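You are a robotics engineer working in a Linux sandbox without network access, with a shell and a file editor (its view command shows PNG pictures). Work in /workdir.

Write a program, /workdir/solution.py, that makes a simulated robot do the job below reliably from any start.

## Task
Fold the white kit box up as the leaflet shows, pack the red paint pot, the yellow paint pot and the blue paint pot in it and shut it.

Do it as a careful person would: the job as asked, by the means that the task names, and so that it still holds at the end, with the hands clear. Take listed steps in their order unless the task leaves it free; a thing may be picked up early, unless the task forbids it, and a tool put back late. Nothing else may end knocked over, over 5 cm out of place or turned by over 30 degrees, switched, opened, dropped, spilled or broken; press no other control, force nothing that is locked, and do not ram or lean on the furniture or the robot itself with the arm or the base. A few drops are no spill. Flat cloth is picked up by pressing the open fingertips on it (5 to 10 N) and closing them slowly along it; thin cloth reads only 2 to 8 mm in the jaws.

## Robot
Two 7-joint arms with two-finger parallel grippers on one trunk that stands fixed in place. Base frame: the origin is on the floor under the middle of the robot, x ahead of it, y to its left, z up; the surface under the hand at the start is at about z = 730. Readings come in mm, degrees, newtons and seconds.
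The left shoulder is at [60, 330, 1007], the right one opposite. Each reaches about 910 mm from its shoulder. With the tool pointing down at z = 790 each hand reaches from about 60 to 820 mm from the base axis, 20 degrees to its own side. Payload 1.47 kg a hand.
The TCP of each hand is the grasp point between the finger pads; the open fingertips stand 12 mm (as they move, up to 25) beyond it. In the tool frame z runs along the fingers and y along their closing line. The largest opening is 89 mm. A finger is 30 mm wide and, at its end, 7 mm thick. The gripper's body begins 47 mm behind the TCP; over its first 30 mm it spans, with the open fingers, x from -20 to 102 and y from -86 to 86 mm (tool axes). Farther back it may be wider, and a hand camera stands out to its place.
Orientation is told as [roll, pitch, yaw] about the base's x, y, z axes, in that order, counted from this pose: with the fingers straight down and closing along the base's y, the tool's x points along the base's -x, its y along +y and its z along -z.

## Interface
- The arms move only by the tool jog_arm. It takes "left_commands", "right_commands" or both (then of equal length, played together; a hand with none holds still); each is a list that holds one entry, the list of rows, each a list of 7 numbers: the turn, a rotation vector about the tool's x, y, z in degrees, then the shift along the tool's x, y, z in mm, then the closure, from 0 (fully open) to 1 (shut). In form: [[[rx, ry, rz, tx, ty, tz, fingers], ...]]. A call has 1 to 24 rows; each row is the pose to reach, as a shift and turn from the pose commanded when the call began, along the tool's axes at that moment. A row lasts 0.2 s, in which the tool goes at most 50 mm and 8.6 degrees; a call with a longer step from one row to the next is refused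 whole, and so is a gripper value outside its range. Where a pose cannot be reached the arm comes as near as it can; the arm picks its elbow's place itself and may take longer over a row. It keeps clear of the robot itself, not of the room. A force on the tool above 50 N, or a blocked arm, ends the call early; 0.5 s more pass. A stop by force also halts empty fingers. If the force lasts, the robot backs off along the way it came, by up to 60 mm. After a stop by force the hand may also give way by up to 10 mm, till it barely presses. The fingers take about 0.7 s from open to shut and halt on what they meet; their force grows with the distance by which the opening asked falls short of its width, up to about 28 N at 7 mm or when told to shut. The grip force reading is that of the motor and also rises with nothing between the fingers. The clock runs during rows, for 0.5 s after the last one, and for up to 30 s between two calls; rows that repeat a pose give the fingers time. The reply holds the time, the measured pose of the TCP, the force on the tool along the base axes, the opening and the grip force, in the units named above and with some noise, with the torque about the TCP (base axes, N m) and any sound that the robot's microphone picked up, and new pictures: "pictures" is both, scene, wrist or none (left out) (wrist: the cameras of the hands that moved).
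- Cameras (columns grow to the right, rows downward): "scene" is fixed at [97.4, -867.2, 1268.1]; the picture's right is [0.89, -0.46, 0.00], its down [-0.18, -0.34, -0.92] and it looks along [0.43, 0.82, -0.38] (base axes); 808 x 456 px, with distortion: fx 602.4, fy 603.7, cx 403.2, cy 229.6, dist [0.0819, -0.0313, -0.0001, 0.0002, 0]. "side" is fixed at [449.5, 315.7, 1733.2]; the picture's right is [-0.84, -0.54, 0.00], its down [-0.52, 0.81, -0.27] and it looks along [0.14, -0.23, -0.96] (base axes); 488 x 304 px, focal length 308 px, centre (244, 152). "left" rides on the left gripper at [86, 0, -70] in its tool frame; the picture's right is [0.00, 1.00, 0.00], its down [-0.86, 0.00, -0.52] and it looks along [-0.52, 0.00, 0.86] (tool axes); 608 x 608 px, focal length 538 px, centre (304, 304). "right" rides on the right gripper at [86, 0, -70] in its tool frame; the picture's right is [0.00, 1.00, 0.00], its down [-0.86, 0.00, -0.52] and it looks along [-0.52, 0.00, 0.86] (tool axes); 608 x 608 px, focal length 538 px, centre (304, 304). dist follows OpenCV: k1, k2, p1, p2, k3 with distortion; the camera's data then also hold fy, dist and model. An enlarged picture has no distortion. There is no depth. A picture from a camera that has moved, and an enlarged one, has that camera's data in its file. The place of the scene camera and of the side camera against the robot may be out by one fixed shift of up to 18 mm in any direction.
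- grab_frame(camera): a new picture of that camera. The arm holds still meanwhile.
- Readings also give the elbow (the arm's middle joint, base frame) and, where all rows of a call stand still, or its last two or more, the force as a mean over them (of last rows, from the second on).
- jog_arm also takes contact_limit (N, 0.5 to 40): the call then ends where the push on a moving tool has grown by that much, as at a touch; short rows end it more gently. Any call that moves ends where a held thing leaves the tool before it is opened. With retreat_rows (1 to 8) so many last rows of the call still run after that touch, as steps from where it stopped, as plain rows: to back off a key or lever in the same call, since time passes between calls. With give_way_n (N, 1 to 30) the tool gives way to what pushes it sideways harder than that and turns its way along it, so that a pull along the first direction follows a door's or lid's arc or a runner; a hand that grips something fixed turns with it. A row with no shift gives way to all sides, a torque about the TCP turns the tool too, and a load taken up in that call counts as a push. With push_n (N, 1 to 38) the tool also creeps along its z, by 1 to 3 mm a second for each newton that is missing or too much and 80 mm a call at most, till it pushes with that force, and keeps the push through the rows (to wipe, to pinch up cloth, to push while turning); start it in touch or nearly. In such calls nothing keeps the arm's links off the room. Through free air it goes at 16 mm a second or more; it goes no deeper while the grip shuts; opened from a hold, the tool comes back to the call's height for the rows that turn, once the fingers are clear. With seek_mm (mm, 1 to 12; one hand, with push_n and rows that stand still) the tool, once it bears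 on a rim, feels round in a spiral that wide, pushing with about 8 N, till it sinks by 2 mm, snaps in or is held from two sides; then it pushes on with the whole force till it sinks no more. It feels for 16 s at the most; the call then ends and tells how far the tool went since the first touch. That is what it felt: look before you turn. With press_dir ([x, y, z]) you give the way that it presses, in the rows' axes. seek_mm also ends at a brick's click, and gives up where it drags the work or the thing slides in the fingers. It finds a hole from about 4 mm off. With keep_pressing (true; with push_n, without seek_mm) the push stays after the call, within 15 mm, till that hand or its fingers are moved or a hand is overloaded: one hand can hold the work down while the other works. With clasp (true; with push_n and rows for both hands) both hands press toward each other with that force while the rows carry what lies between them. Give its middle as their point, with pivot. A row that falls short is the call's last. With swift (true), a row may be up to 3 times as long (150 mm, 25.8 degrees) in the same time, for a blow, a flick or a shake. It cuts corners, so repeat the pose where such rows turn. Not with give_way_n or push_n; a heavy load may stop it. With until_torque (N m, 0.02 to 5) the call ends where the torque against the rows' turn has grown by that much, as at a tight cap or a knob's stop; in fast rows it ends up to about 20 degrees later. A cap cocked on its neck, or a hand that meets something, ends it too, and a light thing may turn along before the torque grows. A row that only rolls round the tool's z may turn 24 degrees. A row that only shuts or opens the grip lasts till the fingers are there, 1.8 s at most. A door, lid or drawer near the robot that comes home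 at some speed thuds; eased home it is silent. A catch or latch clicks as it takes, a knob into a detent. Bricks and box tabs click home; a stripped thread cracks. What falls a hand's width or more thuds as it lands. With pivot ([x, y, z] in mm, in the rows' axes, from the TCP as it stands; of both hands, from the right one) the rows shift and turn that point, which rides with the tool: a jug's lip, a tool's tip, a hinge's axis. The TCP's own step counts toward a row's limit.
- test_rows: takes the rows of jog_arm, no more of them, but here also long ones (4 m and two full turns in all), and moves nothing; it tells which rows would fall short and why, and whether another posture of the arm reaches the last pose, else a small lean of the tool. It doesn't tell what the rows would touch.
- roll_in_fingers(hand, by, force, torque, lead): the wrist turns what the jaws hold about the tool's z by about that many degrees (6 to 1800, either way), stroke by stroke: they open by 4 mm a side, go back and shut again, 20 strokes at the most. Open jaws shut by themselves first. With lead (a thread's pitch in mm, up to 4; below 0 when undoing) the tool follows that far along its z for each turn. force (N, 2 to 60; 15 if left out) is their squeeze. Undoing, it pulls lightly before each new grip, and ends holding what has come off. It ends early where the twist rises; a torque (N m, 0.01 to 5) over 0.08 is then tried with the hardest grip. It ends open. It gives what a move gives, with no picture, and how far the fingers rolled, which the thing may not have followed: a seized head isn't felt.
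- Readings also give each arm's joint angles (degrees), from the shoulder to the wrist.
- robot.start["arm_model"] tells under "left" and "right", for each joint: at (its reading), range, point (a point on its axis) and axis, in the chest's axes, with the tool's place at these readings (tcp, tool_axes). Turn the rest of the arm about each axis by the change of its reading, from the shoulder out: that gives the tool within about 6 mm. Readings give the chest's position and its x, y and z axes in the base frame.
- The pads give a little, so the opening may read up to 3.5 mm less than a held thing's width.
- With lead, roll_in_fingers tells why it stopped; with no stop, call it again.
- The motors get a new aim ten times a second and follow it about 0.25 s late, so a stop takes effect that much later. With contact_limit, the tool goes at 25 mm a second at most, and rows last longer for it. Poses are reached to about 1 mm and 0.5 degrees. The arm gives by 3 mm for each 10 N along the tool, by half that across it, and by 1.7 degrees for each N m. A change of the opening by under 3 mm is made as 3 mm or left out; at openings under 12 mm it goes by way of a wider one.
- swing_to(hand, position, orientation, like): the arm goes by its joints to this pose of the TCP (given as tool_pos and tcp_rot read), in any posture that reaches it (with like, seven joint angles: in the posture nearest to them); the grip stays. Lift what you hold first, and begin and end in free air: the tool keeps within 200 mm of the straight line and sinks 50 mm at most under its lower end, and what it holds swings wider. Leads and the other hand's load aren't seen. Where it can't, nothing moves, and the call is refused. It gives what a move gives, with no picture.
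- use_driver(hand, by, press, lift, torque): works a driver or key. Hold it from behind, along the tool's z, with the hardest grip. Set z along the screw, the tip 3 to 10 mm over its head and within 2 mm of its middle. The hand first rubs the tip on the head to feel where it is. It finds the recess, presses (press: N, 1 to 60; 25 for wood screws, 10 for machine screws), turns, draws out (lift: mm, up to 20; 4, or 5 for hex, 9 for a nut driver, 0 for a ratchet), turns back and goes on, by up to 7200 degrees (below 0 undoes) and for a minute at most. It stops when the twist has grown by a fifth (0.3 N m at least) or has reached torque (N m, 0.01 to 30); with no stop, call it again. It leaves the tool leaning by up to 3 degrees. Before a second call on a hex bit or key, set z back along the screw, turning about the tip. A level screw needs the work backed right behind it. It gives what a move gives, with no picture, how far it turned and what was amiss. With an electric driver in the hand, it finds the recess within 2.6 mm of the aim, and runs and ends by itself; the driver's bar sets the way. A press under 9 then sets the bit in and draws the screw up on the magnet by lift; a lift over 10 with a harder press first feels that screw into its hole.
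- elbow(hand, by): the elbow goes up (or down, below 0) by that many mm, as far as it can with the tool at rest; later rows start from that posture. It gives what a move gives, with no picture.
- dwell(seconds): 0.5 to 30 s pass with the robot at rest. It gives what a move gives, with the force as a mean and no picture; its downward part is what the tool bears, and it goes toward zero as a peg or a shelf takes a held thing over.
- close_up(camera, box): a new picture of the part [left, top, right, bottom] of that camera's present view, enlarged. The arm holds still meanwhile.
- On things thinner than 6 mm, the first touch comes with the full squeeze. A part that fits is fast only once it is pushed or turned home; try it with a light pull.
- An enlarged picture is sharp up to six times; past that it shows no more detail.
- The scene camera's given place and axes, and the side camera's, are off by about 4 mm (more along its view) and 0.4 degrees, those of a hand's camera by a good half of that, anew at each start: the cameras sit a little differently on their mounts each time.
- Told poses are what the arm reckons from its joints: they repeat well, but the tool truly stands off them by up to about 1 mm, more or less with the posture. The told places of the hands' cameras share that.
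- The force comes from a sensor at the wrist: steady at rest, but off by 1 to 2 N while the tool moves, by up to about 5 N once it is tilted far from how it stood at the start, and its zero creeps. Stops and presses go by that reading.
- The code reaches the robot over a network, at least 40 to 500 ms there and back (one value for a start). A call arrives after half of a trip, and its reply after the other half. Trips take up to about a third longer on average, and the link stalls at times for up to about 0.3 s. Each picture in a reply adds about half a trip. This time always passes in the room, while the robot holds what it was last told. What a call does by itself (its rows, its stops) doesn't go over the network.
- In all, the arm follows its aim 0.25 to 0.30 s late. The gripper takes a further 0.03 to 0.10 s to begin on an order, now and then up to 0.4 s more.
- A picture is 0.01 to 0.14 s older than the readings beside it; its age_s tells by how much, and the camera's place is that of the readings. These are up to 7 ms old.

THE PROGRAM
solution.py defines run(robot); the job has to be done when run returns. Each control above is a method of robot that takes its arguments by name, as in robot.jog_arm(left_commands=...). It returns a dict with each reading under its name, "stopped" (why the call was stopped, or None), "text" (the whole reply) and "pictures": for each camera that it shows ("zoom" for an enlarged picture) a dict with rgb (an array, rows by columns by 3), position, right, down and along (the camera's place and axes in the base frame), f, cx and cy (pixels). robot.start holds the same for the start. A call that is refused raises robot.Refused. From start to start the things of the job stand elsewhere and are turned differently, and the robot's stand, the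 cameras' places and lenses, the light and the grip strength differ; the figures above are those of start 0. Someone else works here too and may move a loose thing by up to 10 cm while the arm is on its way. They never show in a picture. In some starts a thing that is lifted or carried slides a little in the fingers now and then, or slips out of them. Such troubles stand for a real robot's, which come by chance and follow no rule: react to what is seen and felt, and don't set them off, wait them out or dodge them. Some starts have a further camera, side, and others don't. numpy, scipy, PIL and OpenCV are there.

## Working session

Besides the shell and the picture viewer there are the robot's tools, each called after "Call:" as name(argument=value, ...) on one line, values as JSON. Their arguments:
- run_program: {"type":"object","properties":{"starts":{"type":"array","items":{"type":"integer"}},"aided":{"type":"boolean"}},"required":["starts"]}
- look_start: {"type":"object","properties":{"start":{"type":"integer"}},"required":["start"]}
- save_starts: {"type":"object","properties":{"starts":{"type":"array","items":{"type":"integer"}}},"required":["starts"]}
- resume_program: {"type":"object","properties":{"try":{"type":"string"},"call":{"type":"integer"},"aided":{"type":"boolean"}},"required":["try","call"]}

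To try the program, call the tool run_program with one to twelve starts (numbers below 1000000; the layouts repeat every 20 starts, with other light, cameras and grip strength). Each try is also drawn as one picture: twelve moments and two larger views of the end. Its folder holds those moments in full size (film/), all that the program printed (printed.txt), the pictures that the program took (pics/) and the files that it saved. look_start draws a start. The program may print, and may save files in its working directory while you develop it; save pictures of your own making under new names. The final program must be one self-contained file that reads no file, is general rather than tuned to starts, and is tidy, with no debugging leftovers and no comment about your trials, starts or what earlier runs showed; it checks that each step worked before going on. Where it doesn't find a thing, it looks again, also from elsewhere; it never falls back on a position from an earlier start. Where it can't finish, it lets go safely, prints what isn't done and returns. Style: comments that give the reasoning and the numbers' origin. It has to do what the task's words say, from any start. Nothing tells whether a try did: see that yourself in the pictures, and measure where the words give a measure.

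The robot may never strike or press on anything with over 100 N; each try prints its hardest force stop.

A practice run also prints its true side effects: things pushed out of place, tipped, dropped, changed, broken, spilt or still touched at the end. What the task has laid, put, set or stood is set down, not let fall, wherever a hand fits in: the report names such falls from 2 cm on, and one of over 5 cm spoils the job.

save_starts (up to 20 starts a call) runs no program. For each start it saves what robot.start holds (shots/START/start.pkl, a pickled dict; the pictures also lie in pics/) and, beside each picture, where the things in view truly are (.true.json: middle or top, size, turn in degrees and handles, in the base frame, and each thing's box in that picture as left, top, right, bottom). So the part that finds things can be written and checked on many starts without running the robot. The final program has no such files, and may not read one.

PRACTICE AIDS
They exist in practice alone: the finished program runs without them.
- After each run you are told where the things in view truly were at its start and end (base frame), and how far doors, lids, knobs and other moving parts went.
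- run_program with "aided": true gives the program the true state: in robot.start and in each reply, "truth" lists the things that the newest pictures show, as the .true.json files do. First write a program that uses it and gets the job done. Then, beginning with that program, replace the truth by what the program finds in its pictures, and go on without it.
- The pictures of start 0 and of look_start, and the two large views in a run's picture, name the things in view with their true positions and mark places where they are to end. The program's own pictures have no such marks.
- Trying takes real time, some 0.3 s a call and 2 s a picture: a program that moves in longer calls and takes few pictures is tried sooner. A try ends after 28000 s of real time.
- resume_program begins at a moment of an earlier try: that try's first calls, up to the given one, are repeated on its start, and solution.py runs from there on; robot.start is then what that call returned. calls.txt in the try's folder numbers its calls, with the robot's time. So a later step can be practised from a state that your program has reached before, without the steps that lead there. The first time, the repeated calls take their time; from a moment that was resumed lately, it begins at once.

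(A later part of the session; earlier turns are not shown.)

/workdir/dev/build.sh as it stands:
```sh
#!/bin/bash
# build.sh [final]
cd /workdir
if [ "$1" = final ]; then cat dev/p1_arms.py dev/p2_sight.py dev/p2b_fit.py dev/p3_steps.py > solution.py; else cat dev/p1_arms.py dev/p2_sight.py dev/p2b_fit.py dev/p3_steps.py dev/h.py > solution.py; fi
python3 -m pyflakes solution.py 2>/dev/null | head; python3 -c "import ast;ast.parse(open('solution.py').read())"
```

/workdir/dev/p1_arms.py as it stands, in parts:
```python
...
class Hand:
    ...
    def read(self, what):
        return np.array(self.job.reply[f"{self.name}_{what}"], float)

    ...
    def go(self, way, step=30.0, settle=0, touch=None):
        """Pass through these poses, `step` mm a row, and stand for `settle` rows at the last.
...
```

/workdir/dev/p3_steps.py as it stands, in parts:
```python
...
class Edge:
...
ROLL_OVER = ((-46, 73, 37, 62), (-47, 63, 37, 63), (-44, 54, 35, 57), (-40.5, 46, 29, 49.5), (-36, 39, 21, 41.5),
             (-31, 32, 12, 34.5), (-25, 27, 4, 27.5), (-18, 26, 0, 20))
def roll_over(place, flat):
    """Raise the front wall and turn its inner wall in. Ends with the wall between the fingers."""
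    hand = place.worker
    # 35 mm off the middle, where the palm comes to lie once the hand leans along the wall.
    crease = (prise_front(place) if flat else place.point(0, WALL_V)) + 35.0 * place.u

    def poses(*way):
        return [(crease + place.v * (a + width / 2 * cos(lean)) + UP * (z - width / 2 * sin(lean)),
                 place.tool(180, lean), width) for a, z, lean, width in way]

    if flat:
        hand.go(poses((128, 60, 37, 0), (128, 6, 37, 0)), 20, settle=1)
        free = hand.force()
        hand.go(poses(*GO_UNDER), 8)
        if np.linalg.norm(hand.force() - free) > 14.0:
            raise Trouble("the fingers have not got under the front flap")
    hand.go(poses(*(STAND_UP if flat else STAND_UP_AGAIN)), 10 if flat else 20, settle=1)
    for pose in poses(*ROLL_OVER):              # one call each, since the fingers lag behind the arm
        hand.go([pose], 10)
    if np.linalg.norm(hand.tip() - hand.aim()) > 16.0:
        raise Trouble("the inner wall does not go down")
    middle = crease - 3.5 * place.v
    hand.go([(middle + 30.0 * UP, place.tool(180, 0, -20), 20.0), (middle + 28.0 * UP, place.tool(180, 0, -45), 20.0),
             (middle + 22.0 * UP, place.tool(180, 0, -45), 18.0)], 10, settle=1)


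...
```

Call:
resume_program(try="040_start15", call=166, aided=true)

```text
start 15: the program ran to its end; ended at 464 s after 67 calls; force stops 0; side effects: none; picture: runs/043_start15/film.png
truly, at the start (base frame, mm): white kit box middle [594.0, 122.0, 731.0], turned 5.0 degrees; red paint pot middle [793.0, -90.0, 744.0], turned -156.0 degrees; white kit box inside top [594.0, 124.0, 733.0], turned 5.0 degrees; yellow paint pot middle [568.0, -201.0, 744.0], turned -22.0 degrees; blue paint pot middle [661.0, -135.0, 744.0], turned -7.0 degrees; white kit box left back ear middle [462.0, 224.0, 731.0], turned to 0.0 degrees (shut 90.0, open 0.0); white kit box left lid wing middle [464.0, 337.0, 731.0], turned to 0.0 degrees (shut 90.0, open 0.0); white kit box back wall middle [585.0, 235.0, 731.0], turned to -0.0 degrees (shut 90.0, open 0.0); white kit box lid middle [576.0, 343.0, 731.0], turned to 0.0 degrees (shut 90.0, open 0.0); white kit box left side middle [471.0, 112.0, 731.0], turned to 0.0 degrees (shut 90.0, open 0.0); white kit box lid flap middle [568.0, 446.0, 731.0], turned to 0.0 degrees (shut 90.0, open 0.0); white kit box right back ear middle [708.0, 244.0, 731.0], turned to 0.0 degrees (shut 90.0, open 0.0); white kit box right lid wing middle [688.0, 355.0, 731.0], turned to 0.0 degrees (shut 90.0, open 0.0); white kit box left front ear middle [481.0, 0.0, 731.0], turned to -0.0 degrees (shut 90.0, open 0.0); white kit box right side middle [717.0, 132.0, 731.0], turned to 0.0 degrees (shut 90.0, open 0.0); white kit box front wall middle [603.0, 9.0, 731.0], turned to -0.0 degrees (shut 90.0, open 0.0)
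truly, at the end (base frame, mm): white kit box middle [513.0, 190.0, 731.0], turned 1.0 degrees; red paint pot middle [793.0, -90.0, 744.0], turned -156.0 degrees; white kit box inside top [513.0, 191.0, 733.0], turned 1.0 degrees; yellow paint pot middle [568.0, -201.0, 744.0], turned -22.0 degrees; blue paint pot middle [661.0, -135.0, 744.0], turned -7.0 degrees; white kit box right back ear middle [579.0, 276.0, 759.0], turned to 87.0 degrees (shut 90.0, open 0.0); white kit box left back ear middle [443.0, 273.0, 759.0], turned to 85.9 degrees (shut 90.0, open 0.0); white kit box back wall middle [510.0, 303.0, 732.0], turned to 0.0 degrees (shut 90.0, open 0.0); white kit box right side middle [610.0, 192.0, 758.0], turned to 89.0 degrees (shut 90.0, open 0.0); white kit box left side middle [416.0, 187.0, 758.0], turned to 89.0 degrees (shut 90.0, open 0.0); white kit box wall top middle [515.0, 106.0, 785.0], turned to 84.9 degrees (shut 90.0, open 0.0); white kit box inner wall middle [515.0, 110.0, 759.0], turned to 94.3 degrees (shut 90.0, open 0.0); white kit box front wall middle [515.0, 103.0, 758.0], turned to 89.5 degrees (shut 90.0, open 0.0); white kit box right front ear middle [583.0, 108.0, 759.0], turned to 89.6 degrees (shut 90.0, open 0.0); white kit box left front ear middle [447.0, 105.0, 759.0], turned to 89.6 degrees (shut 90.0, open 0.0); white kit box lid middle [508.0, 411.0, 732.0], turned to -0.0 degrees (shut 90.0, open 0.0)
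truly, parts that move: white kit box left back ear turns from 90 (shut) to 0 (open) degrees: 0 at the start, 0 to 86 on the way, 85.9 at the end; white kit box left lid wing turns from 90 (shut) to 0 (open) degrees: 0 at the start, 0 to 0.1 on the way, 0.1 at the end; white kit box back wall turns from 90 (shut) to 0 (open) degrees: -0 at the start, -0 to 0.3 on the way, 0 at the end; white kit box lid turns from 90 (shut) to 0 (open) degrees: 0 at the start, -0.3 to 0 on the way, -0 at the end; white kit box left side turns from 90 (shut) to 0 (open) degrees: 0 at the start, 0 to 92 on the way, 89 at the end; white kit box lid flap turns from 90 (shut) to 0 (open) degrees: 0 at the start, 0 to 0 on the way, 0 at the end; white kit box right back ear turns from 90 (shut) to 0 (open) degrees: 0 at the start, 0 to 87.1 on the way, 87 at the end; white kit box right lid wing turns from 90 (shut) to 0 (open) degrees: 0 at the start, 0 to 0 on the way, 0 at the end
```

```bash
cd /workdir; grep -E "roll_over|RESUMED|crease|fold_front|press_wall|NOTE|TROUB" runs/043_start15/log.txt | tail -36 | sed -E 's/ +/ /g' | cut -c1-170
```

```text
 196 r roll_over<fold_front [ 37.5 -175.8 32.1] F [ 0.3 -3.9 -0.4] w 0.0 q [107 44 -30] 10.4 13.5 30.1 85.2 90.6
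 197 r roll_over<fold_front [ 37.8 -67.9 72.7] F [ 0.9 -3. 1.4] w 44.3 q [ 97 41 -13] 90.6 17.6 36.5 91.5 91.5
 198 r roll_over<fold_front [ 37.7 -63.9 58. ] F [ 0.7 -3.4 2.7] w 61.9 q [ 96 40 -15] 91.3 23.6 45.2 99.2 98.5
 199 r roll_over<fold_front [ 37.8 -61.7 49.2] F [ 1.3 -1.4 3.9] w 62.4 q [ 95 40 -16] 91.4 25.9 54.0 100.1 99.3
 NOTE stopped in row 1 (right hand): the held thing left the tool; the commanded pose is now the measured one [-1.4, -0.2, 4.0] [0.9, -2.3, 2.0]
 201 l go<roll_over [ 0.1 47.5 3.5] F [-1.1 0.3 34.2] w 0.0 q [131 38 -47] 90.8 23.7 65.3 94.4 94.1
 202 r roll_over<fold_front [ 35.9 -65.3 39.2] F [ 2.5 -1.3 3.1] w 56.7 q [ 95 40 -14] 89.6 23.4 74.7 90.5 90.8
 203 r roll_over<fold_front [ 35.2 -67.5 35.3] F [ 1.4 -0.6 2.9] w 48.1 q [93 40 -6] 87.4 23.4 89.0 89.2 90.7
 NOTE stopped in row 2 (right hand): the held thing left the tool; the commanded pose is now the measured one [-1.5, -0.4, 4.3] [0.9, -0.5, 1.7]
 205 l go<roll_over [-0.1 47.4 3.3] F [-2.6 -0.4 34.9] w 0.0 q [130 38 -47] 87.5 20.1 101.1 89.2 89.2
 206 r roll_over<fold_front [ 35.1 -69.1 33.4] F [0.1 0. 2.7] w 42.0 q [90 44 5] 87.4 20.1 101.1 89.2 89.2
 NOTE stopped in row 2 (right hand): the held thing left the tool; the commanded pose is now the measured one [-1.6, -0.3, 4.0] [1.1, -1.0, 0.5]
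 208 l go<roll_over [-0.2 47.7 3.3] F [-3.8 0.9 35.7] w 0.0 q [131 38 -47] 89.3 20.0 112.3 89.5 89.5
 209 r roll_over<fold_front [ 35.4 -71.4 31.1] F [-0.3 -1.5 3.6] w 34.0 q [84 49 15] 89.3 20.0 112.6 89.5 89.5
 210 r roll_over<fold_front [ 35.5 -73. 29.8] F [0.3 0.3 4.8] w 30.4 q [77 56 23] 89.5 23.3 116.0 89.5 89.5
 211 r roll_over<fold_front [ 35.3 -75.3 28.9] F [2.5 3. 2.8] w 26.5 q [73 59 26] 89.6 28.5 118.1 89.5 89.5
 NOTE stopped in row 9 (right hand): the held thing left the tool; the commanded pose is now the measured one [-1.6, -0.2, 4.9] [0.2, -0.8, -0.3]
 213 l go<roll_over [-0.1 47.6 3.4] F [-1.4 0.5 34.6] w 0.0 q [131 38 -47] 90.3 42.6 122.1 89.8 89.8
 214 r roll_over<fold_front [ 35.8 -79.1 26.7] F [2.7 2.6 3.1] w 18.1 q [111 3 48] 90.4 43.2 122.8 89.8 89.8
 215 r fold_front<placed [ 35.3 -83.4 24.7] F [ 1. -0.6 3.1] w 9.2 q [111 4 49] 90.5 57.6 121.8 90.0 90.0
 216 r fold_front<placed [ 35.6 -83.2 24.3] F [ 0.3 -1. 2.9] w 9.7 q [111 3 48] 90.5 58.7 120.3 90.0 90.0
 217 r press_wall<fold_front [ 35.6 -83.3 24.1] F [ 0.2 -1.1 7.1] w 9.2 q [111 3 48] 90.5 59.6 119.7 90.0 90.0
 218 r press_wall<fold_front [ 35.3 -83.5 22.8] F [ 2.7 -0.2 11.8] w 9.2 q [111 3 48] 90.5 60.3 119.2 90.0 90.0
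 219 r press_wall<fold_front [ 35. -83.5 20.8] F [ 2.2 -0.9 18.2] w 9.2 q [111 3 48] 90.4 60.9 118.6 90.0 90.0
 220 r press_wall<fold_front [ 34.5 -83.7 20.3] F [ 1.7 -0.3 22.9] w 9.2 q [111 3 48] 90.4 62.1 117.5 89.9 89.9
 221 r press_wall<fold_front [ 34.5 -83.5 19.2] F [ 1.7 -0.7 28.3] w 9.7 q [111 3 48] 90.0 68.4 111.5 89.6 89.6
 222 r press_wall<fold_front [ 34.5 -83.4 18. ] F [ 0.8 -0.2 29.4] w 9.7 q [111 3 48] 89.6 79.8 100.6 89.6 89.6
 NOTE heard: click, click
 223 r press_wall<fold_front [ 34.5 -83.5 17.7] F [ 0. -0.6 35.1] w 9.7 q [111 3 48] 89.6 80.6 99.7 89.6 89.6
 224 r press_wall<fold_front [ 34.4 -83.7 17.4] F [ 0. -2. 36.3] w 9.7 q [111 3 48] 89.6 82.5 98.0 89.6 89.6
 226 r press_wall<fold_front [ 33.8 -84. 18.3] F [ 3.4 0.7 -3.7] w 9.7 q [111 4 48] 89.6 86.3 94.2 89.6 89.6
 227 r unpinch<press_wall [ 33.8 -83.8 18.4] F [ 0.4 -1.7 0.5] w 30.0 q [111 3 48] 89.5 84.9 94.3 89.6 89.6
 228 r unpinch<press_wall [ 34.7 -83.9 95.9] F [ 0.4 -1. 0.2] w 30.0 q [113 10 45] 89.5 84.9 94.3 89.6 89.6
 229 r unpinch<press_wall [ 34.2 -83.7 96.6] F [ 0.6 -1.2 -0.4] w 30.0 q [72 67 26] 89.5 84.9 94.3 89.6 89.6
 230 r watch<fold_front [ -0.8 -142.2 282.5] F [ 0.6 -1.6 0.1] w 88.8 q [104 57 -84] 89.5 84.9 94.3 89.6 89.6
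 233 l release<fold_front [ 0.2 50.6 91.9] F [ 0.1 -0.5 0. ] w 0.0 q [131 46 -32] 89.5 84.9 94.3 89.6 89.6
```

```bash
cd /workdir && python3 - <<'E'
s=open('dev/p3_steps.py').read()
s=s.replace('''    for pose in poses(*ROLL_OVER):              # one call each, since the fingers lag behind the arm
        hand.go([pose], 10)
''','''    hand.go(poses(*ROLL_OVER), 5, settle=1)
''')
open('dev/p3_steps.py','w').write(s)
E
cat > dev/opts.py <<'E'
USE_TRUTH=False; RESUME=None; LAST=99; TRIES=3
E
dev/build.sh; cat dev/sum.sh
```

```text
#!/bin/bash
# sum.sh run-number [tail lines on failure]: one block per start
for d in /workdir/runs/$1_start*; do echo "== $(basename $d)"; grep -E "TROUBLE|FAILED|DONE|NOTE|CLOSE|MISFIT|NONE" $d/log.txt | cut -c1-${3:-150} | tail -${4:-12}; if ! grep -q DONE $d/log.txt; then tail -${2:-8} $d/log.txt | cut -c1-150; else grep -E "LOOK|TRUE" $d/log.txt | tail -2; fi; done; date +%H:%M
```

Call:
run_program(starts=[22,24,34,35,38,36,20,23,26,33,37,30], aided=true)

```text
start 22: the program ran to its end; ended at 1027 s after 480 calls; force stops 3, the hardest at 50 N; side effects: none; picture: runs/044_start22/film.png
truly, at the start (base frame, mm): white kit box middle [459.0, 167.0, 731.0], turned -9.0 degrees; red paint pot middle [435.0, -197.0, 744.0], turned -122.0 degrees; white kit box inside top [459.0, 169.0, 733.0], turned -9.0 degrees; yellow paint pot middle [438.0, -99.0, 744.0], turned 18.0 degrees; blue paint pot middle [522.0, -193.0, 744.0], turned 121.0 degrees; white kit box inner wall middle [433.0, -3.0, 731.0], turned to -0.0 degrees (shut 90.0, open 0.0); white kit box left side middle [337.0, 186.0, 731.0], turned to 0.0 degrees (shut 90.0, open 0.0); white kit box back wall middle [476.0, 279.0, 731.0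], turned to -0.0 degrees (shut 90.0, open 0.0); white kit box left back ear middle [354.0, 297.0, 731.0], turned to 0.0 degrees (shut 90.0, open 0.0); white kit box wall top middle [438.0, 26.0, 731.0], turned to -0.0 degrees (shut 90.0, open 0.0); white kit box front wall middle [442.0, 55.0, 731.0], turned to -0.0 degrees (shut 90.0, open 0.0); white kit box left front ear middle [321.0, 74.0, 731.0], turned to -0.0 degrees (shut 90.0, open 0.0); white kit box right front ear middle [564.0, 37.0, 731.0], turned to -0.0 degrees (shut 90.0, open 0.0); white kit box right side middle [581.0, 149.0, 731.0], turned to 0.0 degrees (shut 90.0, open 0.0); white kit box lid middle [492.0, 386.0, 731.0], turned to 0.0 degrees (shut 90.0, open 0.0); white kit box left lid wing middle [381.0, 406.0, 731.0], turned to 0.0 degrees (shut 90.0, open 0.0)
truly, at the end (base frame, mm): white kit box middle [428.0, 27.0, 731.0], turned 1.0 degrees; red paint pot middle [474.0, 54.0, 747.0], turned -129.0 degrees; white kit box inside top [428.0, 29.0, 733.0], turned 1.0 degrees; yellow paint pot middle [380.0, 53.0, 747.0], turned 10.0 degrees; blue paint pot middle [429.0, 3.0, 747.0], turned 118.0 degrees; white kit box back wall middle [426.0, 115.0, 758.0], turned to 87.8 degrees (shut 90.0, open 0.0); white kit box left back ear middle [359.0, 110.0, 758.0], turned to 89.5 degrees (shut 90.0, open 0.0); white kit box right back ear middle [494.0, 112.0, 758.0], turned to 89.5 degrees (shut 90.0, open 0.0); kit box leaflet middle [746.0, 268.0, 863.0], turned -92.0 degrees; white kit box wall top middle [429.0, -56.0, 785.0], turned to 88.1 degrees (shut 90.0, open 0.0); white kit box lid middle [427.0, 34.0, 781.0], turned to 94.5 degrees (shut 90.0, open 0.0); white kit box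 front wall middle [429.0, -60.0, 758.0], turned to 89.5 degrees (shut 90.0, open 0.0); white kit box inner wall middle [429.0, -52.0, 759.0], turned to 91.1 degrees (shut 90.0, open 0.0); white kit box lid flap middle [429.0, -48.0, 756.0], turned to 85.2 degrees (shut 90.0, open 0.0); white kit box right front ear middle [496.0, -55.0, 758.0], turned to 89.6 degrees (shut 90.0, open 0.0); white kit box left front ear middle [362.0, -57.0, 758.0], turned to 89.6 degrees (shut 90.0, open 0.0)
truly, parts that move: white kit box inner wall turns from 90 (shut) to 0 (open) degrees: -0 at the start, -0 to 122.9 on the way, 91.1 at the end; white kit box left side turns from 90 (shut) to 0 (open) degrees: 0 at the start, 0 to 143.7 on the way, 89.7 at the end; white kit box back wall turns from 90 (shut) to 0 (open) degrees: -0 at the start, -0.1 to 90.5 on the way, 87.8 at the end; white kit box left back ear turns from 90 (shut) to 0 (open) degrees: 0 at the start, -20.7 to 162.9 on the way, 89.5 at the end; white kit box wall top turns from 90 (shut) to 0 (open) degrees: -0 at the start, -0 to 88.6 on the way, 88.1 at the end; white kit box front wall turns from 90 (shut) to 0 (open) degrees: -0 at the start, -0.1 to 90.5 on the way, 89.5 at the end; white kit box left front ear turns from 90 (shut) to 0 (open) degrees: -0 at the start, -20.8 to 162.2 on the way, 89.6 at the end; white kit box right front ear turns from 90 (shut) to 0 (open) degrees: -0 at the start, -14.1 to 164.9 on the way, 89.6 at the end
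Could not fold up the near side: the left arm stopped: stopped in row 4 (left hand): the force on the tool passed its limit at 50 N (the readings are from after the stop); the commanded pose is now the measured one.
Could not fold up the near wing: the left arm stopped: stopped in row 4 (left hand): the force on the tool passed its limit at 50 N (the readings are from after the stop); the commanded pose is now the measured one.
Could not fold up the near wing: the left arm stopped: stopped in row 4 (left hand): the force on the tool passed its limit at 50 N (the readings are from after the stop); the commanded pose is now the measured one.

start 24: the program ran to its end; ended at 898 s after 425 calls; force stops 0; side effects: none; picture: runs/044_start24/film.png
truly, at the start (base frame, mm): white kit box middle [626.0, 142.0, 731.0], turned -6.0 degrees; red paint pot middle [568.0, -282.0, 744.0], turned -98.0 degrees; white kit box inside top [626.0, 144.0, 733.0], turned -6.0 degrees; yellow paint pot middle [621.0, -173.0, 744.0], turned -132.0 degrees; blue paint pot middle [758.0, -245.0, 744.0], turned 172.0 degrees; white kit box left side middle [503.0, 156.0, 731.0], turned to 0.0 degrees (shut 90.0, open 0.0); white kit box left front ear middle [491.0, 44.0, 731.0], turned to -0.0 degrees (shut 90.0, open 0.0); white kit box left back ear middle [516.0, 268.0, 731.0], turned to 0.0 degrees (shut 90.0, open 0.0); white kit box front wall middle [613.0, 29.0, 731.0], turned to -0.0 degrees (shut 90.0, open 0.0); white kit box wall top middle [610.0, 0.0, 731.0], turned to -0.0 degrees (shut 90.0, open 0.0); white kit box inner wall middle [607.0, -30.0, 731.0], turned to -0.0 degrees (shut 90.0, open 0.0); white kit box back wall middle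 [639.0, 255.0, 731.0], turned to -0.0 degrees (shut 90.0, open 0.0); white kit box left lid wing middle [539.0, 378.0, 731.0], turned to 0.0 degrees (shut 90.0, open 0.0); white kit box right side middle [748.0, 128.0, 731.0], turned to 0.0 degrees (shut 90.0, open 0.0); white kit box right front ear middle [736.0, 16.0, 731.0], turned to -0.0 degrees (shut 90.0, open 0.0); white kit box lid middle [651.0, 362.0, 731.0], turned to 0.0 degrees (shut 90.0, open 0.0)
truly, at the end (base frame, mm): white kit box middle [515.0, 28.0, 731.0], turned 2.0 degrees; red paint pot middle [561.0, 57.0, 747.0], turned -90.0 degrees; white kit box inside top [514.0, 30.0, 733.0], turned 2.0 degrees; yellow paint pot middle [467.0, 55.0, 747.0], turned -130.0 degrees; blue paint pot middle [518.0, 5.0, 747.0], turned 179.0 degrees; white kit box left front ear middle [449.0, -57.0, 758.0], turned to 89.6 degrees (shut 90.0, open 0.0); white kit box wall top middle [517.0, -55.0, 785.0], turned to 89.1 degrees (shut 90.0, open 0.0); white kit box front wall middle [517.0, -59.0, 758.0], turned to 89.5 degrees (shut 90.0, open 0.0); white kit box inner wall middle [517.0, -52.0, 759.0], turned to 90.2 degrees (shut 90.0, open 0.0); white kit box lid flap middle [517.0, -47.0, 756.0], turned to 85.2 degrees (shut 90.0, open 0.0); white kit box left side middle [418.0, 26.0, 758.0], turned to 89.7 degrees (shut 90.0, open 0.0); white kit box left lid wing middle [425.0, 30.0, 761.0], turned to 95.8 degrees (shut 90.0, open 0.0); white kit box lid middle [514.0, 35.0, 781.0], turned to 94.5 degrees (shut 90.0, open 0.0); white kit box right front ear middle [584.0, -54.0, 758.0], turned to 89.6 degrees (shut 90.0, open 0.0); white kit box left back ear middle [445.0, 110.0, 758.0], turned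 to 89.5 degrees (shut 90.0, open 0.0); white kit box right lid wing middle [604.0, 35.0, 761.0], turned to 96.1 degrees (shut 90.0, open 0.0)
truly, parts that move: white kit box left side turns from 90 (shut) to 0 (open) degrees: 0 at the start, 0 to 142.5 on the way, 89.7 at the end; white kit box left front ear turns from 90 (shut) to 0 (open) degrees: -0 at the start, -17.6 to 162.6 on the way, 89.6 at the end; white kit box left back ear turns from 90 (shut) to 0 (open) degrees: 0 at the start, -17.6 to 162 on the way, 89.5 at the end; white kit box front wall turns from 90 (shut) to 0 (open) degrees: -0 at the start, -0.1 to 90.6 on the way, 89.5 at the end; white kit box wall top turns from 90 (shut) to 0 (open) degrees: -0 at the start, -0 to 89.3 on the way, 89.1 at the end; white kit box inner wall turns from 90 (shut) to 0 (open) degrees: -0 at the start, -0 to 121.7 on the way, 90.2 at the end; white kit box back wall turns from 90 (shut) to 0 (open) degrees: -0 at the start, -0.1 to 90.5 on the way, 87.8 at the end; white kit box left lid wing turns from 90 (shut) to 0 (open) degrees: 0 at the start, -0.1 to 167.2 on the way, 95.8 at the end
Could not pack the yellow pot: the fingers have missed the yellow pot.

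start 34: the program ran to its end; ended at 874 s after 437 calls; force stops 0; side effects: none; picture: runs/044_start34/film.png
truly, at the start (base frame, mm): white kit box middle [524.0, 119.0, 731.0], turned -23.0 degrees; red paint pot middle [532.0, -328.0, 744.0], turned -108.0 degrees; white kit box inside top [525.0, 121.0, 733.0], turned -23.0 degrees; yellow paint pot middle [434.0, -267.0, 744.0], turned -64.0 degrees; blue paint pot middle [610.0, -185.0, 744.0], turned 52.0 degrees; white kit box front wall middle [480.0, 15.0, 731.0], turned to -0.0 degrees (shut 90.0, open 0.0); white kit box right side middle [638.0, 71.0, 731.0], turned to 0.0 degrees (shut 90.0, open 0.0); white kit box wall top middle [469.0, -13.0, 731.0], turned to -0.0 degrees (shut 90.0, open 0.0); white kit box back wall middle [569.0, 224.0, 731.0], turned to -0.0 degrees (shut 90.0, open 0.0); white kit box left side middle [411.0, 167.0, 731.0], turned to 0.0 degrees (shut 90.0, open 0.0); white kit box right front ear middle [594.0, -32.0, 731.0], turned to -0.0 degrees (shut 90.0, open 0.0); white kit box inner wall middle [457.0, -40.0, 731.0], turned to -0.0 degrees (shut 90.0, open 0.0); white kit box left front ear middle [367.0, 63.0, 731.0], turned to -0.0 degrees (shut 90.0, open 0.0); white kit box right back ear middle [682.0, 175.0, 731.0], turned to 0.0 degrees (shut 90.0, open 0.0); white kit box left back ear middle [455.0, 271.0, 731.0], turned to 0.0 degrees (shut 90.0, open 0.0); white kit box lid middle [611.0, 323.0, 731.0], turned to 0.0 degrees (shut 90.0, open 0.0)
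truly, at the end (base frame, mm): white kit box middle [467.0, 27.0, 731.0], turned 0.0 degrees; red paint pot middle [514.0, 55.0, 747.0], turned -96.0 degrees; white kit box inside top [467.0, 28.0, 733.0], turned 0.0 degrees; yellow paint pot middle [420.0, 54.0, 747.0], turned -63.0 degrees; blue paint pot middle [468.0, 3.0, 747.0], turned 50.0 degrees; white kit box left front ear middle [400.0, -57.0, 758.0], turned to 89.6 degrees (shut 90.0, open 0.0); white kit box wall top middle [468.0, -57.0, 785.0], turned to 88.4 degrees (shut 90.0, open 0.0); white kit box front wall middle [468.0, -60.0, 758.0], turned to 89.5 degrees (shut 90.0, open 0.0); white kit box inner wall middle [468.0, -53.0, 759.0], turned to 90.8 degrees (shut 90.0, open 0.0); white kit box lid flap middle [468.0, -49.0, 756.0], turned to 85.2 degrees (shut 90.0, open 0.0); white kit box left side middle [370.0, 26.0, 758.0], turned to 89.7 degrees (shut 90.0, open 0.0); white kit box left lid wing middle [377.0, 30.0, 760.0], turned to 94.9 degrees (shut 90.0, open 0.0); white kit box lid middle [467.0, 34.0, 781.0], turned to 94.5 degrees (shut 90.0, open 0.0); white kit box right front ear middle [535.0, -56.0, 758.0], turned to 89.6 degrees (shut 90.0, open 0.0); white kit box left back ear middle [399.0, 110.0, 758.0], turned to 89.5 degrees (shut 90.0, open 0.0); white kit box right lid wing middle [557.0, 32.0, 761.0], turned to 96.5 degrees (shut 90.0, open 0.0)
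truly, parts that move: white kit box front wall turns from 90 (shut) to 0 (open) degrees: -0 at the start, -0.1 to 90.7 on the way, 89.5 at the end; white kit box right side turns from 90 (shut) to 0 (open) degrees: 0 at the start, 0 to 142.8 on the way, 89.7 at the end; white kit box wall top turns from 90 (shut) to 0 (open) degrees: -0 at the start, -0 to 88.5 on the way, 88.4 at the end; white kit box back wall turns from 90 (shut) to 0 (open) degrees: -0 at the start, -0.2 to 90.5 on the way, 87.8 at the end; white kit box left side turns from 90 (shut) to 0 (open) degrees: 0 at the start, 0 to 141.8 on the way, 89.7 at the end; white kit box right front ear turns from 90 (shut) to 0 (open) degrees: -0 at the start, -18.2 to 166.7 on the way, 89.6 at the end; white kit box inner wall turns from 90 (shut) to 0 (open) degrees: -0 at the start, -0 to 121.3 on the way, 90.8 at the end; white kit box left front ear turns from 90 (shut) to 0 (open) degrees: -0 at the start, -14.9 to 159.5 on the way, 89.6 at the end
Could not pack the yellow pot: the fingers have missed the yellow pot.

start 35: the program ran to its end; ended at 840 s after 417 calls; force stops 0; side effects: none; picture: runs/044_start35/film.png
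truly, at the start (base frame, mm): white kit box middle [594.0, 122.0, 731.0], turned 5.0 degrees; red paint pot middle [793.0, -90.0, 744.0], turned -156.0 degrees; white kit box inside top [594.0, 124.0, 733.0], turned 5.0 degrees; yellow paint pot middle [568.0, -201.0, 744.0], turned -22.0 degrees; blue paint pot middle [661.0, -135.0, 744.0], turned -7.0 degrees; white kit box left side middle [471.0, 112.0, 731.0], turned to 0.0 degrees (shut 90.0, open 0.0); white kit box left back ear middle [462.0, 224.0, 731.0], turned to 0.0 degrees (shut 90.0, open 0.0); white kit box back wall middle [585.0, 235.0, 731.0], turned to -0.0 degrees (shut 90.0, open 0.0); white kit box left front ear middle [481.0, 0.0, 731.0], turned to -0.0 degrees (shut 90.0, open 0.0); white kit box left lid wing middle [464.0, 337.0, 731.0], turned to 0.0 degrees (shut 90.0, open 0.0); white kit box inner wall middle [608.0, -50.0, 731.0], turned to -0.0 degrees (shut 90.0, open 0.0); white kit box wall top middle [606.0, -21.0, 731.0], turned to -0.0 degrees (shut 90.0, open 0.0); white kit box front wall middle [603.0, 9.0, 731.0], turned to -0.0 degrees (shut 90.0, open 0.0); white kit box lid middle [576.0, 343.0, 731.0], turned to 0.0 degrees (shut 90.0, open 0.0); white kit box right side middle [717.0, 132.0, 731.0], turned to 0.0 degrees (shut 90.0, open 0.0); white kit box right back ear middle [708.0, 244.0, 731.0], turned to 0.0 degrees (shut 90.0, open 0.0)
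truly, at the end (base frame, mm): white kit box middle [518.0, 29.0, 731.0], turned 1.0 degrees; red paint pot middle [563.0, 61.0, 747.0], turned -164.0 degrees; white kit box inside top [518.0, 31.0, 733.0], turned 1.0 degrees; yellow paint pot middle [471.0, 58.0, 747.0], turned -23.0 degrees; blue paint pot middle [519.0, 7.0, 747.0], turned -11.0 degrees; white kit box left front ear middle [452.0, -55.0, 758.0], turned to 89.6 degrees (shut 90.0, open 0.0); white kit box wall top middle [519.0, -54.0, 785.0], turned to 88.8 degrees (shut 90.0, open 0.0); white kit box front wall middle [519.0, -57.0, 758.0], turned to 89.5 degrees (shut 90.0, open 0.0); white kit box inner wall middle [519.0, -50.0, 759.0], turned to 90.4 degrees (shut 90.0, open 0.0); white kit box lid flap middle [519.0, -46.0, 756.0], turned to 85.2 degrees (shut 90.0, open 0.0); white kit box left side middle [422.0, 28.0, 758.0], turned to 89.7 degrees (shut 90.0, open 0.0); white kit box left lid wing middle [428.0, 33.0, 761.0], turned to 96.1 degrees (shut 90.0, open 0.0); white kit box lid middle [518.0, 37.0, 781.0], turned to 94.5 degrees (shut 90.0, open 0.0); white kit box right front ear middle [587.0, -53.0, 758.0], turned to 89.6 degrees (shut 90.0, open 0.0); white kit box left back ear middle [450.0, 112.0, 758.0], turned to 89.5 degrees (shut 90.0, open 0.0); white kit box right lid wing middle [608.0, 35.0, 761.0], turned to 96.3 degrees (shut 90.0, open 0.0)
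truly, parts that move: white kit box left side turns from 90 (shut) to 0 (open) degrees: 0 at the start, 0 to 143.3 on the way, 89.7 at the end; white kit box left back ear turns from 90 (shut) to 0 (open) degrees: 0 at the start, -19.6 to 164.1 on the way, 89.5 at the end; white kit box back wall turns from 90 (shut) to 0 (open) degrees: -0 at the start, -0.1 to 90.5 on the way, 87.8 at the end; white kit box left front ear turns from 90 (shut) to 0 (open) degrees: -0 at the start, -19.7 to 163.5 on the way, 89.6 at the end; white kit box left lid wing turns from 90 (shut) to 0 (open) degrees: 0 at the start, 0 to 168.1 on the way, 96.1 at the end; white kit box inner wall turns from 90 (shut) to 0 (open) degrees: -0 at the start, -0 to 122.2 on the way, 90.4 at the end; white kit box wall top turns from 90 (shut) to 0 (open) degrees: -0 at the start, -0 to 89.2 on the way, 88.8 at the end; white kit box front wall turns from 90 (shut) to 0 (open) degrees: -0 at the start, -0.1 to 90.6 on the way, 89.5 at the end

start 38: the program ran to its end; ended at 868 s after 409 calls; force stops 0; side effects: none; picture: runs/044_start38/film.png
truly, at the start (base frame, mm): white kit box middle [546.0, 56.0, 731.0], turned -10.0 degrees; red paint pot middle [594.0, -247.0, 744.0], turned 129.0 degrees; white kit box inside top [547.0, 57.0, 733.0], turned -10.0 degrees; yellow paint pot middle [733.0, -272.0, 744.0], turned 36.0 degrees; blue paint pot middle [443.0, -221.0, 744.0], turned 90.0 degrees; white kit box left side middle [425.0, 77.0, 731.0], turned to 0.0 degrees (shut 90.0, open 0.0); white kit box left back ear middle [444.0, 187.0, 731.0], turned to 0.0 degrees (shut 90.0, open 0.0); white kit box left front ear middle [406.0, -34.0, 731.0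], turned to -0.0 degrees (shut 90.0, open 0.0); white kit box back wall middle [566.0, 167.0, 731.0], turned to -0.0 degrees (shut 90.0, open 0.0); white kit box front wall middle [527.0, -56.0, 731.0], turned to -0.0 degrees (shut 90.0, open 0.0); white kit box wall top middle [522.0, -85.0, 731.0], turned to -0.0 degrees (shut 90.0, open 0.0); white kit box inner wall middle [517.0, -114.0, 731.0], turned to -0.0 degrees (shut 90.0, open 0.0); white kit box right side middle [668.0, 35.0, 731.0], turned to 0.0 degrees (shut 90.0, open 0.0); white kit box left lid wing middle [474.0, 296.0, 731.0], turned to 0.0 degrees (shut 90.0, open 0.0); white kit box lid middle [584.0, 274.0, 731.0], turned to 0.0 degrees (shut 90.0, open 0.0); white kit box right back ear middle [687.0, 145.0, 731.0], turned to 0.0 degrees (shut 90.0, open 0.0)
truly, at the end (base frame, mm): white kit box middle [466.0, 32.0, 731.0], turned 1.0 degrees; red paint pot middle [514.0, 62.0, 747.0], turned 133.0 degrees; white kit box inside top [466.0, 34.0, 733.0], turned 1.0 degrees; yellow paint pot middle [419.0, 59.0, 747.0], turned 45.0 degrees; blue paint pot middle [468.0, 12.0, 747.0], turned 87.0 degrees; white kit box left front ear middle [400.0, -53.0, 758.0], turned to 89.6 degrees (shut 90.0, open 0.0); white kit box wall top middle [467.0, -52.0, 785.0], turned to 88.8 degrees (shut 90.0, open 0.0); white kit box front wall middle [467.0, -55.0, 758.0], turned to 89.5 degrees (shut 90.0, open 0.0); white kit box inner wall middle [467.0, -48.0, 759.0], turned to 90.5 degrees (shut 90.0, open 0.0); white kit box lid flap middle [467.0, -43.0, 756.0], turned to 85.4 degrees (shut 90.0, open 0.0); white kit box left side middle [369.0, 30.0, 758.0], turned to 89.6 degrees (shut 90.0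, open 0.0); white kit box left lid wing middle [376.0, 35.0, 761.0], turned to 97.3 degrees (shut 90.0, open 0.0); white kit box lid middle [466.0, 39.0, 781.0], turned to 94.3 degrees (shut 90.0, open 0.0); white kit box right front ear middle [535.0, -50.0, 758.0], turned to 89.6 degrees (shut 90.0, open 0.0); white kit box left back ear middle [397.0, 114.0, 758.0], turned to 89.5 degrees (shut 90.0, open 0.0); white kit box right lid wing middle [555.0, 38.0, 761.0], turned to 97.8 degrees (shut 90.0, open 0.0)
truly, parts that move: white kit box left side turns from 90 (shut) to 0 (open) degrees: 0 at the start, 0 to 144.1 on the way, 89.6 at the end; white kit box left back ear turns from 90 (shut) to 0 (open) degrees: 0 at the start, -21.8 to 164.6 on the way, 89.5 at the end; white kit box left front ear turns from 90 (shut) to 0 (open) degrees: -0 at the start, -21.8 to 164.1 on the way, 89.6 at the end; white kit box back wall turns from 90 (shut) to 0 (open) degrees: -0 at the start, -0.3 to 90.5 on the way, 87.8 at the end; white kit box front wall turns from 90 (shut) to 0 (open) degrees: -0 at the start, -0.1 to 90.6 on the way, 89.5 at the end; white kit box wall top turns from 90 (shut) to 0 (open) degrees: -0 at the start, -0 to 89.1 on the way, 88.8 at the end; white kit box inner wall turns from 90 (shut) to 0 (open) degrees: -0 at the start, -0 to 123.4 on the way, 90.5 at the end; white kit box right side turns from 90 (shut) to 0 (open) degrees: 0 at the start, 0 to 141.7 on the way, 89.6 at the end

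start 36: the program ran to its end; ended at 936 s after 439 calls; force stops 0; side effects: none; picture: runs/044_start36/film.png
truly, at the start (base frame, mm): white kit box middle [511.0, 281.0, 731.0], turned 168.0 degrees; red paint pot middle [507.0, -151.0, 744.0], turned 13.0 degrees; white kit box inside top [510.0, 279.0, 733.0], turned 168.0 degrees; yellow paint pot middle [613.0, -135.0, 744.0], turned -135.0 degrees; blue paint pot middle [705.0, -179.0, 744.0], turned -50.0 degrees; white kit box lid flap middle [444.0, -37.0, 731.0], turned to 0.0 degrees (shut 90.0, open 0.0); white kit box right back ear middle [367.0, 196.0, 731.0], turned to 0.0 degrees (shut 90.0, open 0.0); white kit box right side middle [390.0, 306.0, 731.0], turned to 0.0 degrees (shut 90.0, open 0.0); white kit box back wall middle [487.0, 170.0, 731.0], turned to -0.0 degrees (shut 90.0, open 0.0); white kit box lid middle [465.0, 64.0, 731.0], turned to -0.0 degrees (shut 90.0, open 0.0); white kit box left lid wing middle [575.0, 38.0, 731.0], turned to 0.0 degrees (shut 90.0, open 0.0); white kit box right lid wing middle [354.0, 84.0, 731.0], turned to 0.0 degrees (shut 90.0, open 0.0); white kit box right front ear middle [414.0, 416.0, 731.0], turned to -0.0 degrees (shut 90.0, open 0.0); white kit box front wall middle [534.0, 391.0, 731.0], turned to -0.0 degrees (shut 90.0, open 0.0); white kit box left back ear middle [608.0, 145.0, 731.0], turned to 0.0 degrees (shut 90.0, open 0.0); white kit box left side middle [631.0, 255.0, 731.0], turned to 0.0 degrees (shut 90.0, open 0.0)
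truly, at the end (base frame, mm): white kit box middle [468.0, 187.0, 731.0], turned -179.0 degrees; red paint pot middle [516.0, 159.0, 747.0], turned 6.0 degrees; white kit box inside top [468.0, 185.0, 733.0], turned -179.0 degrees; yellow paint pot middle [423.0, 157.0, 747.0], turned -145.0 degrees; blue paint pot middle [468.0, 208.0, 747.0], turned -50.0 degrees; white kit box right front ear middle [399.0, 269.0, 758.0], turned to 89.6 degrees (shut 90.0, open 0.0); white kit box wall top middle [466.0, 270.0, 785.0], turned to 87.9 degrees (shut 90.0, open 0.0); white kit box front wall middle [466.0, 273.0, 758.0], turned to 89.5 degrees (shut 90.0, open 0.0); white kit box inner wall middle [467.0, 266.0, 759.0], turned to 91.5 degrees (shut 90.0, open 0.0); white kit box lid flap middle [467.0, 262.0, 757.0], turned to 85.3 degrees (shut 90.0, open 0.0); white kit box right side middle [371.0, 185.0, 758.0], turned to 89.6 degrees (shut 90.0, open 0.0); white kit box right lid wing middle [378.0, 181.0, 761.0], turned to 96.9 degrees (shut 90.0, open 0.0); white kit box lid middle [468.0, 180.0, 782.0], turned to 94.3 degrees (shut 90.0, open 0.0); white kit box left front ear middle [534.0, 271.0, 758.0], turned to 89.6 degrees (shut 90.0, open 0.0); white kit box right back ear middle [402.0, 102.0, 758.0], turned to 89.5 degrees (shut 90.0, open 0.0); white kit box left lid wing middle [557.0, 184.0, 761.0], turned to 96.7 degrees (shut 90.0, open 0.0)
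truly, parts that move: white kit box lid flap turns from 90 (shut) to 0 (open) degrees: 0 at the start, 0 to 101.5 on the way, 85.3 at the end; white kit box right back ear turns from 90 (shut) to 0 (open) degrees: 0 at the start, -19.2 to 164.6 on the way, 89.5 at the end; white kit box right side turns from 90 (shut) to 0 (open) degrees: 0 at the start, 0 to 143.1 on the way, 89.6 at the end; white kit box back wall turns from 90 (shut) to 0 (open) degrees: -0 at the start, -0.1 to 90.5 on the way, 87.8 at the end; white kit box lid turns from 90 (shut) to 0 (open) degrees: -0 at the start, -0.8 to 94.3 on the way, 94.3 at the end; white kit box left lid wing turns from 90 (shut) to 0 (open) degrees: 0 at the start, 0 to 169.2 on the way, 96.7 at the end; white kit box right lid wing turns from 90 (shut) to 0 (open) degrees: 0 at the start, 0 to 169.5 on the way, 96.9 at the end; white kit box right front ear turns from 90 (shut) to 0 (open) degrees: -0 at the start, -19.2 to 163 on the way, 89.6 at the end
Could not clear the way: the fingers have missed the yellow pot.

start 20: the program ran to its end; ended at 916 s after 431 calls; force stops 0; side effects: none; picture: runs/044_start20/film.png
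truly, at the start (base frame, mm): white kit box middle [642.0, 188.0, 731.0], turned -15.0 degrees; red paint pot middle [558.0, -57.0, 744.0], turned -14.0 degrees; white kit box inside top [643.0, 190.0, 733.0], turned -15.0 degrees; yellow paint pot middle [561.0, -178.0, 744.0], turned 109.0 degrees; blue paint pot middle [672.0, -159.0, 744.0], turned -153.0 degrees; white kit box left side middle [523.0, 221.0, 731.0], turned to 0.0 degrees (shut 90.0, open 0.0); white kit box left front ear middle [494.0, 112.0, 731.0], turned to -0.0 degrees (shut 90.0, open 0.0); white kit box left back ear middle [553.0, 329.0, 731.0], turned to 0.0 degrees (shut 90.0, open 0.0); white kit box front wall middle [612.0, 79.0, 731.0], turned to -0.0 degrees (shut 90.0, open 0.0); white kit box wall top middle [604.0, 50.0, 731.0], turned to -0.0 degrees (shut 90.0, open 0.0); white kit box back wall middle [672.0, 297.0, 731.0], turned to -0.0 degrees (shut 90.0, open 0.0); white kit box inner wall middle [597.0, 22.0, 731.0], turned to -0.0 degrees (shut 90.0, open 0.0); white kit box right side middle [761.0, 156.0, 731.0], turned to 0.0 degrees (shut 90.0, open 0.0); white kit box left lid wing middle [593.0, 435.0, 731.0], turned to 0.0 degrees (shut 90.0, open 0.0); white kit box right front ear middle [731.0, 47.0, 731.0], turned to -0.0 degrees (shut 90.0, open 0.0); white kit box lid middle [701.0, 402.0, 731.0], turned to 0.0 degrees (shut 90.0, open 0.0)
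truly, at the end (base frame, mm): white kit box middle [567.0, 30.0, 731.0], turned 1.0 degrees; red paint pot middle [615.0, 59.0, 747.0], turned -24.0 degrees; white kit box inside top [567.0, 32.0, 733.0], turned 1.0 degrees; yellow paint pot middle [521.0, 58.0, 747.0], turned 105.0 degrees; blue paint pot middle [567.0, 8.0, 747.0], turned -156.0 degrees; white kit box left front ear middle [500.0, -54.0, 758.0], turned to 89.6 degrees (shut 90.0, open 0.0); white kit box wall top middle [568.0, -53.0, 785.0], turned to 88.3 degrees (shut 90.0, open 0.0); white kit box front wall middle [568.0, -56.0, 758.0], turned to 89.5 degrees (shut 90.0, open 0.0); white kit box inner wall middle [568.0, -49.0, 759.0], turned to 90.9 degrees (shut 90.0, open 0.0); white kit box lid flap middle [568.0, -45.0, 756.0], turned to 85.4 degrees (shut 90.0, open 0.0); white kit box left side middle [470.0, 29.0, 758.0], turned to 89.6 degrees (shut 90.0, open 0.0); white kit box left lid wing middle [477.0, 34.0, 761.0], turned to 96.4 degrees (shut 90.0, open 0.0); white kit box lid middle [567.0, 38.0, 782.0], turned to 94.3 degrees (shut 90.0, open 0.0); white kit box right front ear middle [635.0, -52.0, 758.0], turned to 89.6 degrees (shut 90.0, open 0.0); white kit box left back ear middle [499.0, 113.0, 758.0], turned to 89.5 degrees (shut 90.0, open 0.0); white kit box right lid wing middle [656.0, 36.0, 761.0], turned to 96.6 degrees (shut 90.0, open 0.0)
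truly, parts that move: white kit box left side turns from 90 (shut) to 0 (open) degrees: 0 at the start, 0 to 141.8 on the way, 89.6 at the end; white kit box left front ear turns from 90 (shut) to 0 (open) degrees: -0 at the start, -14.7 to 161.6 on the way, 89.6 at the end; white kit box left back ear turns from 90 (shut) to 0 (open) degrees: 0 at the start, -14.7 to 162.3 on the way, 89.5 at the end; white kit box front wall turns from 90 (shut) to 0 (open) degrees: -0 at the start, -0.1 to 90.6 on the way, 89.5 at the end; white kit box wall top turns from 90 (shut) to 0 (open) degrees: -0 at the start, -0 to 88.4 on the way, 88.3 at the end; white kit box back wall turns from 90 (shut) to 0 (open) degrees: -0 at the start, -0.1 to 90.5 on the way, 87.8 at the end; white kit box inner wall turns from 90 (shut) to 0 (open) degrees: -0 at the start, -0 to 121.6 on the way, 90.9 at the end; white kit box right side turns from 90 (shut) to 0 (open) degrees: 0 at the start, 0 to 140.5 on the way, 89.6 at the end

start 23: the program ran to its end; ended at 998 s after 416 calls; force stops 0; side effects: none; picture: runs/044_start23/film.png
truly, at the start (base frame, mm): white kit box middle [551.0, 110.0, 731.0], turned 28.0 degrees; red paint pot middle [528.0, -161.0, 744.0], turned -12.0 degrees; white kit box inside top [551.0, 112.0, 733.0], turned 28.0 degrees; yellow paint pot middle [638.0, -298.0, 744.0], turned -53.0 degrees; blue paint pot middle [556.0, -246.0, 744.0], turned 149.0 degrees; white kit box back wall middle [499.0, 211.0, 731.0], turned to -0.0 degrees (shut 90.0, open 0.0); white kit box right side middle [661.0, 167.0, 731.0], turned to 0.0 degrees (shut 90.0, open 0.0); white kit box right back ear middle [608.0, 267.0, 731.0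], turned to 0.0 degrees (shut 90.0, open 0.0); white kit box front wall middle [604.0, 10.0, 731.0], turned to -0.0 degrees (shut 90.0, open 0.0); white kit box left side middle [442.0, 53.0, 731.0], turned to 0.0 degrees (shut 90.0, open 0.0); white kit box left back ear middle [390.0, 153.0, 731.0], turned to 0.0 degrees (shut 90.0, open 0.0); white kit box right front ear middle [713.0, 67.0, 731.0], turned to -0.0 degrees (shut 90.0, open 0.0); white kit box wall top middle [618.0, -17.0, 731.0], turned to -0.0 degrees (shut 90.0, open 0.0); white kit box lid middle [449.0, 306.0, 731.0], turned to 0.0 degrees (shut 90.0, open 0.0); white kit box left front ear middle [494.0, -46.0, 731.0], turned to -0.0 degrees (shut 90.0, open 0.0); white kit box inner wall middle [631.0, -43.0, 731.0], turned to -0.0 degrees (shut 90.0, open 0.0)
truly, at the end (base frame, mm): white kit box middle [519.0, 29.0, 731.0], turned 1.0 degrees; red paint pot middle [566.0, 58.0, 747.0], turned -22.0 degrees; white kit box inside top [519.0, 31.0, 733.0], turned 1.0 degrees; yellow paint pot middle [471.0, 56.0, 747.0], turned -44.0 degrees; blue paint pot middle [521.0, 6.0, 747.0], turned 152.0 degrees; white kit box left front ear middle [453.0, -55.0, 758.0], turned to 89.6 degrees (shut 90.0, open 0.0); white kit box wall top middle [520.0, -54.0, 785.0], turned to 87.9 degrees (shut 90.0, open 0.0); white kit box front wall middle [520.0, -58.0, 758.0], turned to 89.5 degrees (shut 90.0, open 0.0); white kit box inner wall middle [520.0, -50.0, 759.0], turned to 91.3 degrees (shut 90.0, open 0.0); white kit box lid flap middle [520.0, -46.0, 756.0], turned to 85.2 degrees (shut 90.0, open 0.0); white kit box left side middle [422.0, 28.0, 758.0], turned to 89.7 degrees (shut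 90.0, open 0.0); white kit box left lid wing middle [429.0, 32.0, 761.0], turned to 96.3 degrees (shut 90.0, open 0.0); white kit box lid middle [519.0, 36.0, 781.0], turned to 94.5 degrees (shut 90.0, open 0.0); white kit box right front ear middle [588.0, -53.0, 758.0], turned to 89.6 degrees (shut 90.0, open 0.0); white kit box left back ear middle [450.0, 112.0, 758.0], turned to 89.6 degrees (shut 90.0, open 0.0); white kit box right lid wing middle [609.0, 35.0, 761.0], turned to 96.7 degrees (shut 90.0, open 0.0)
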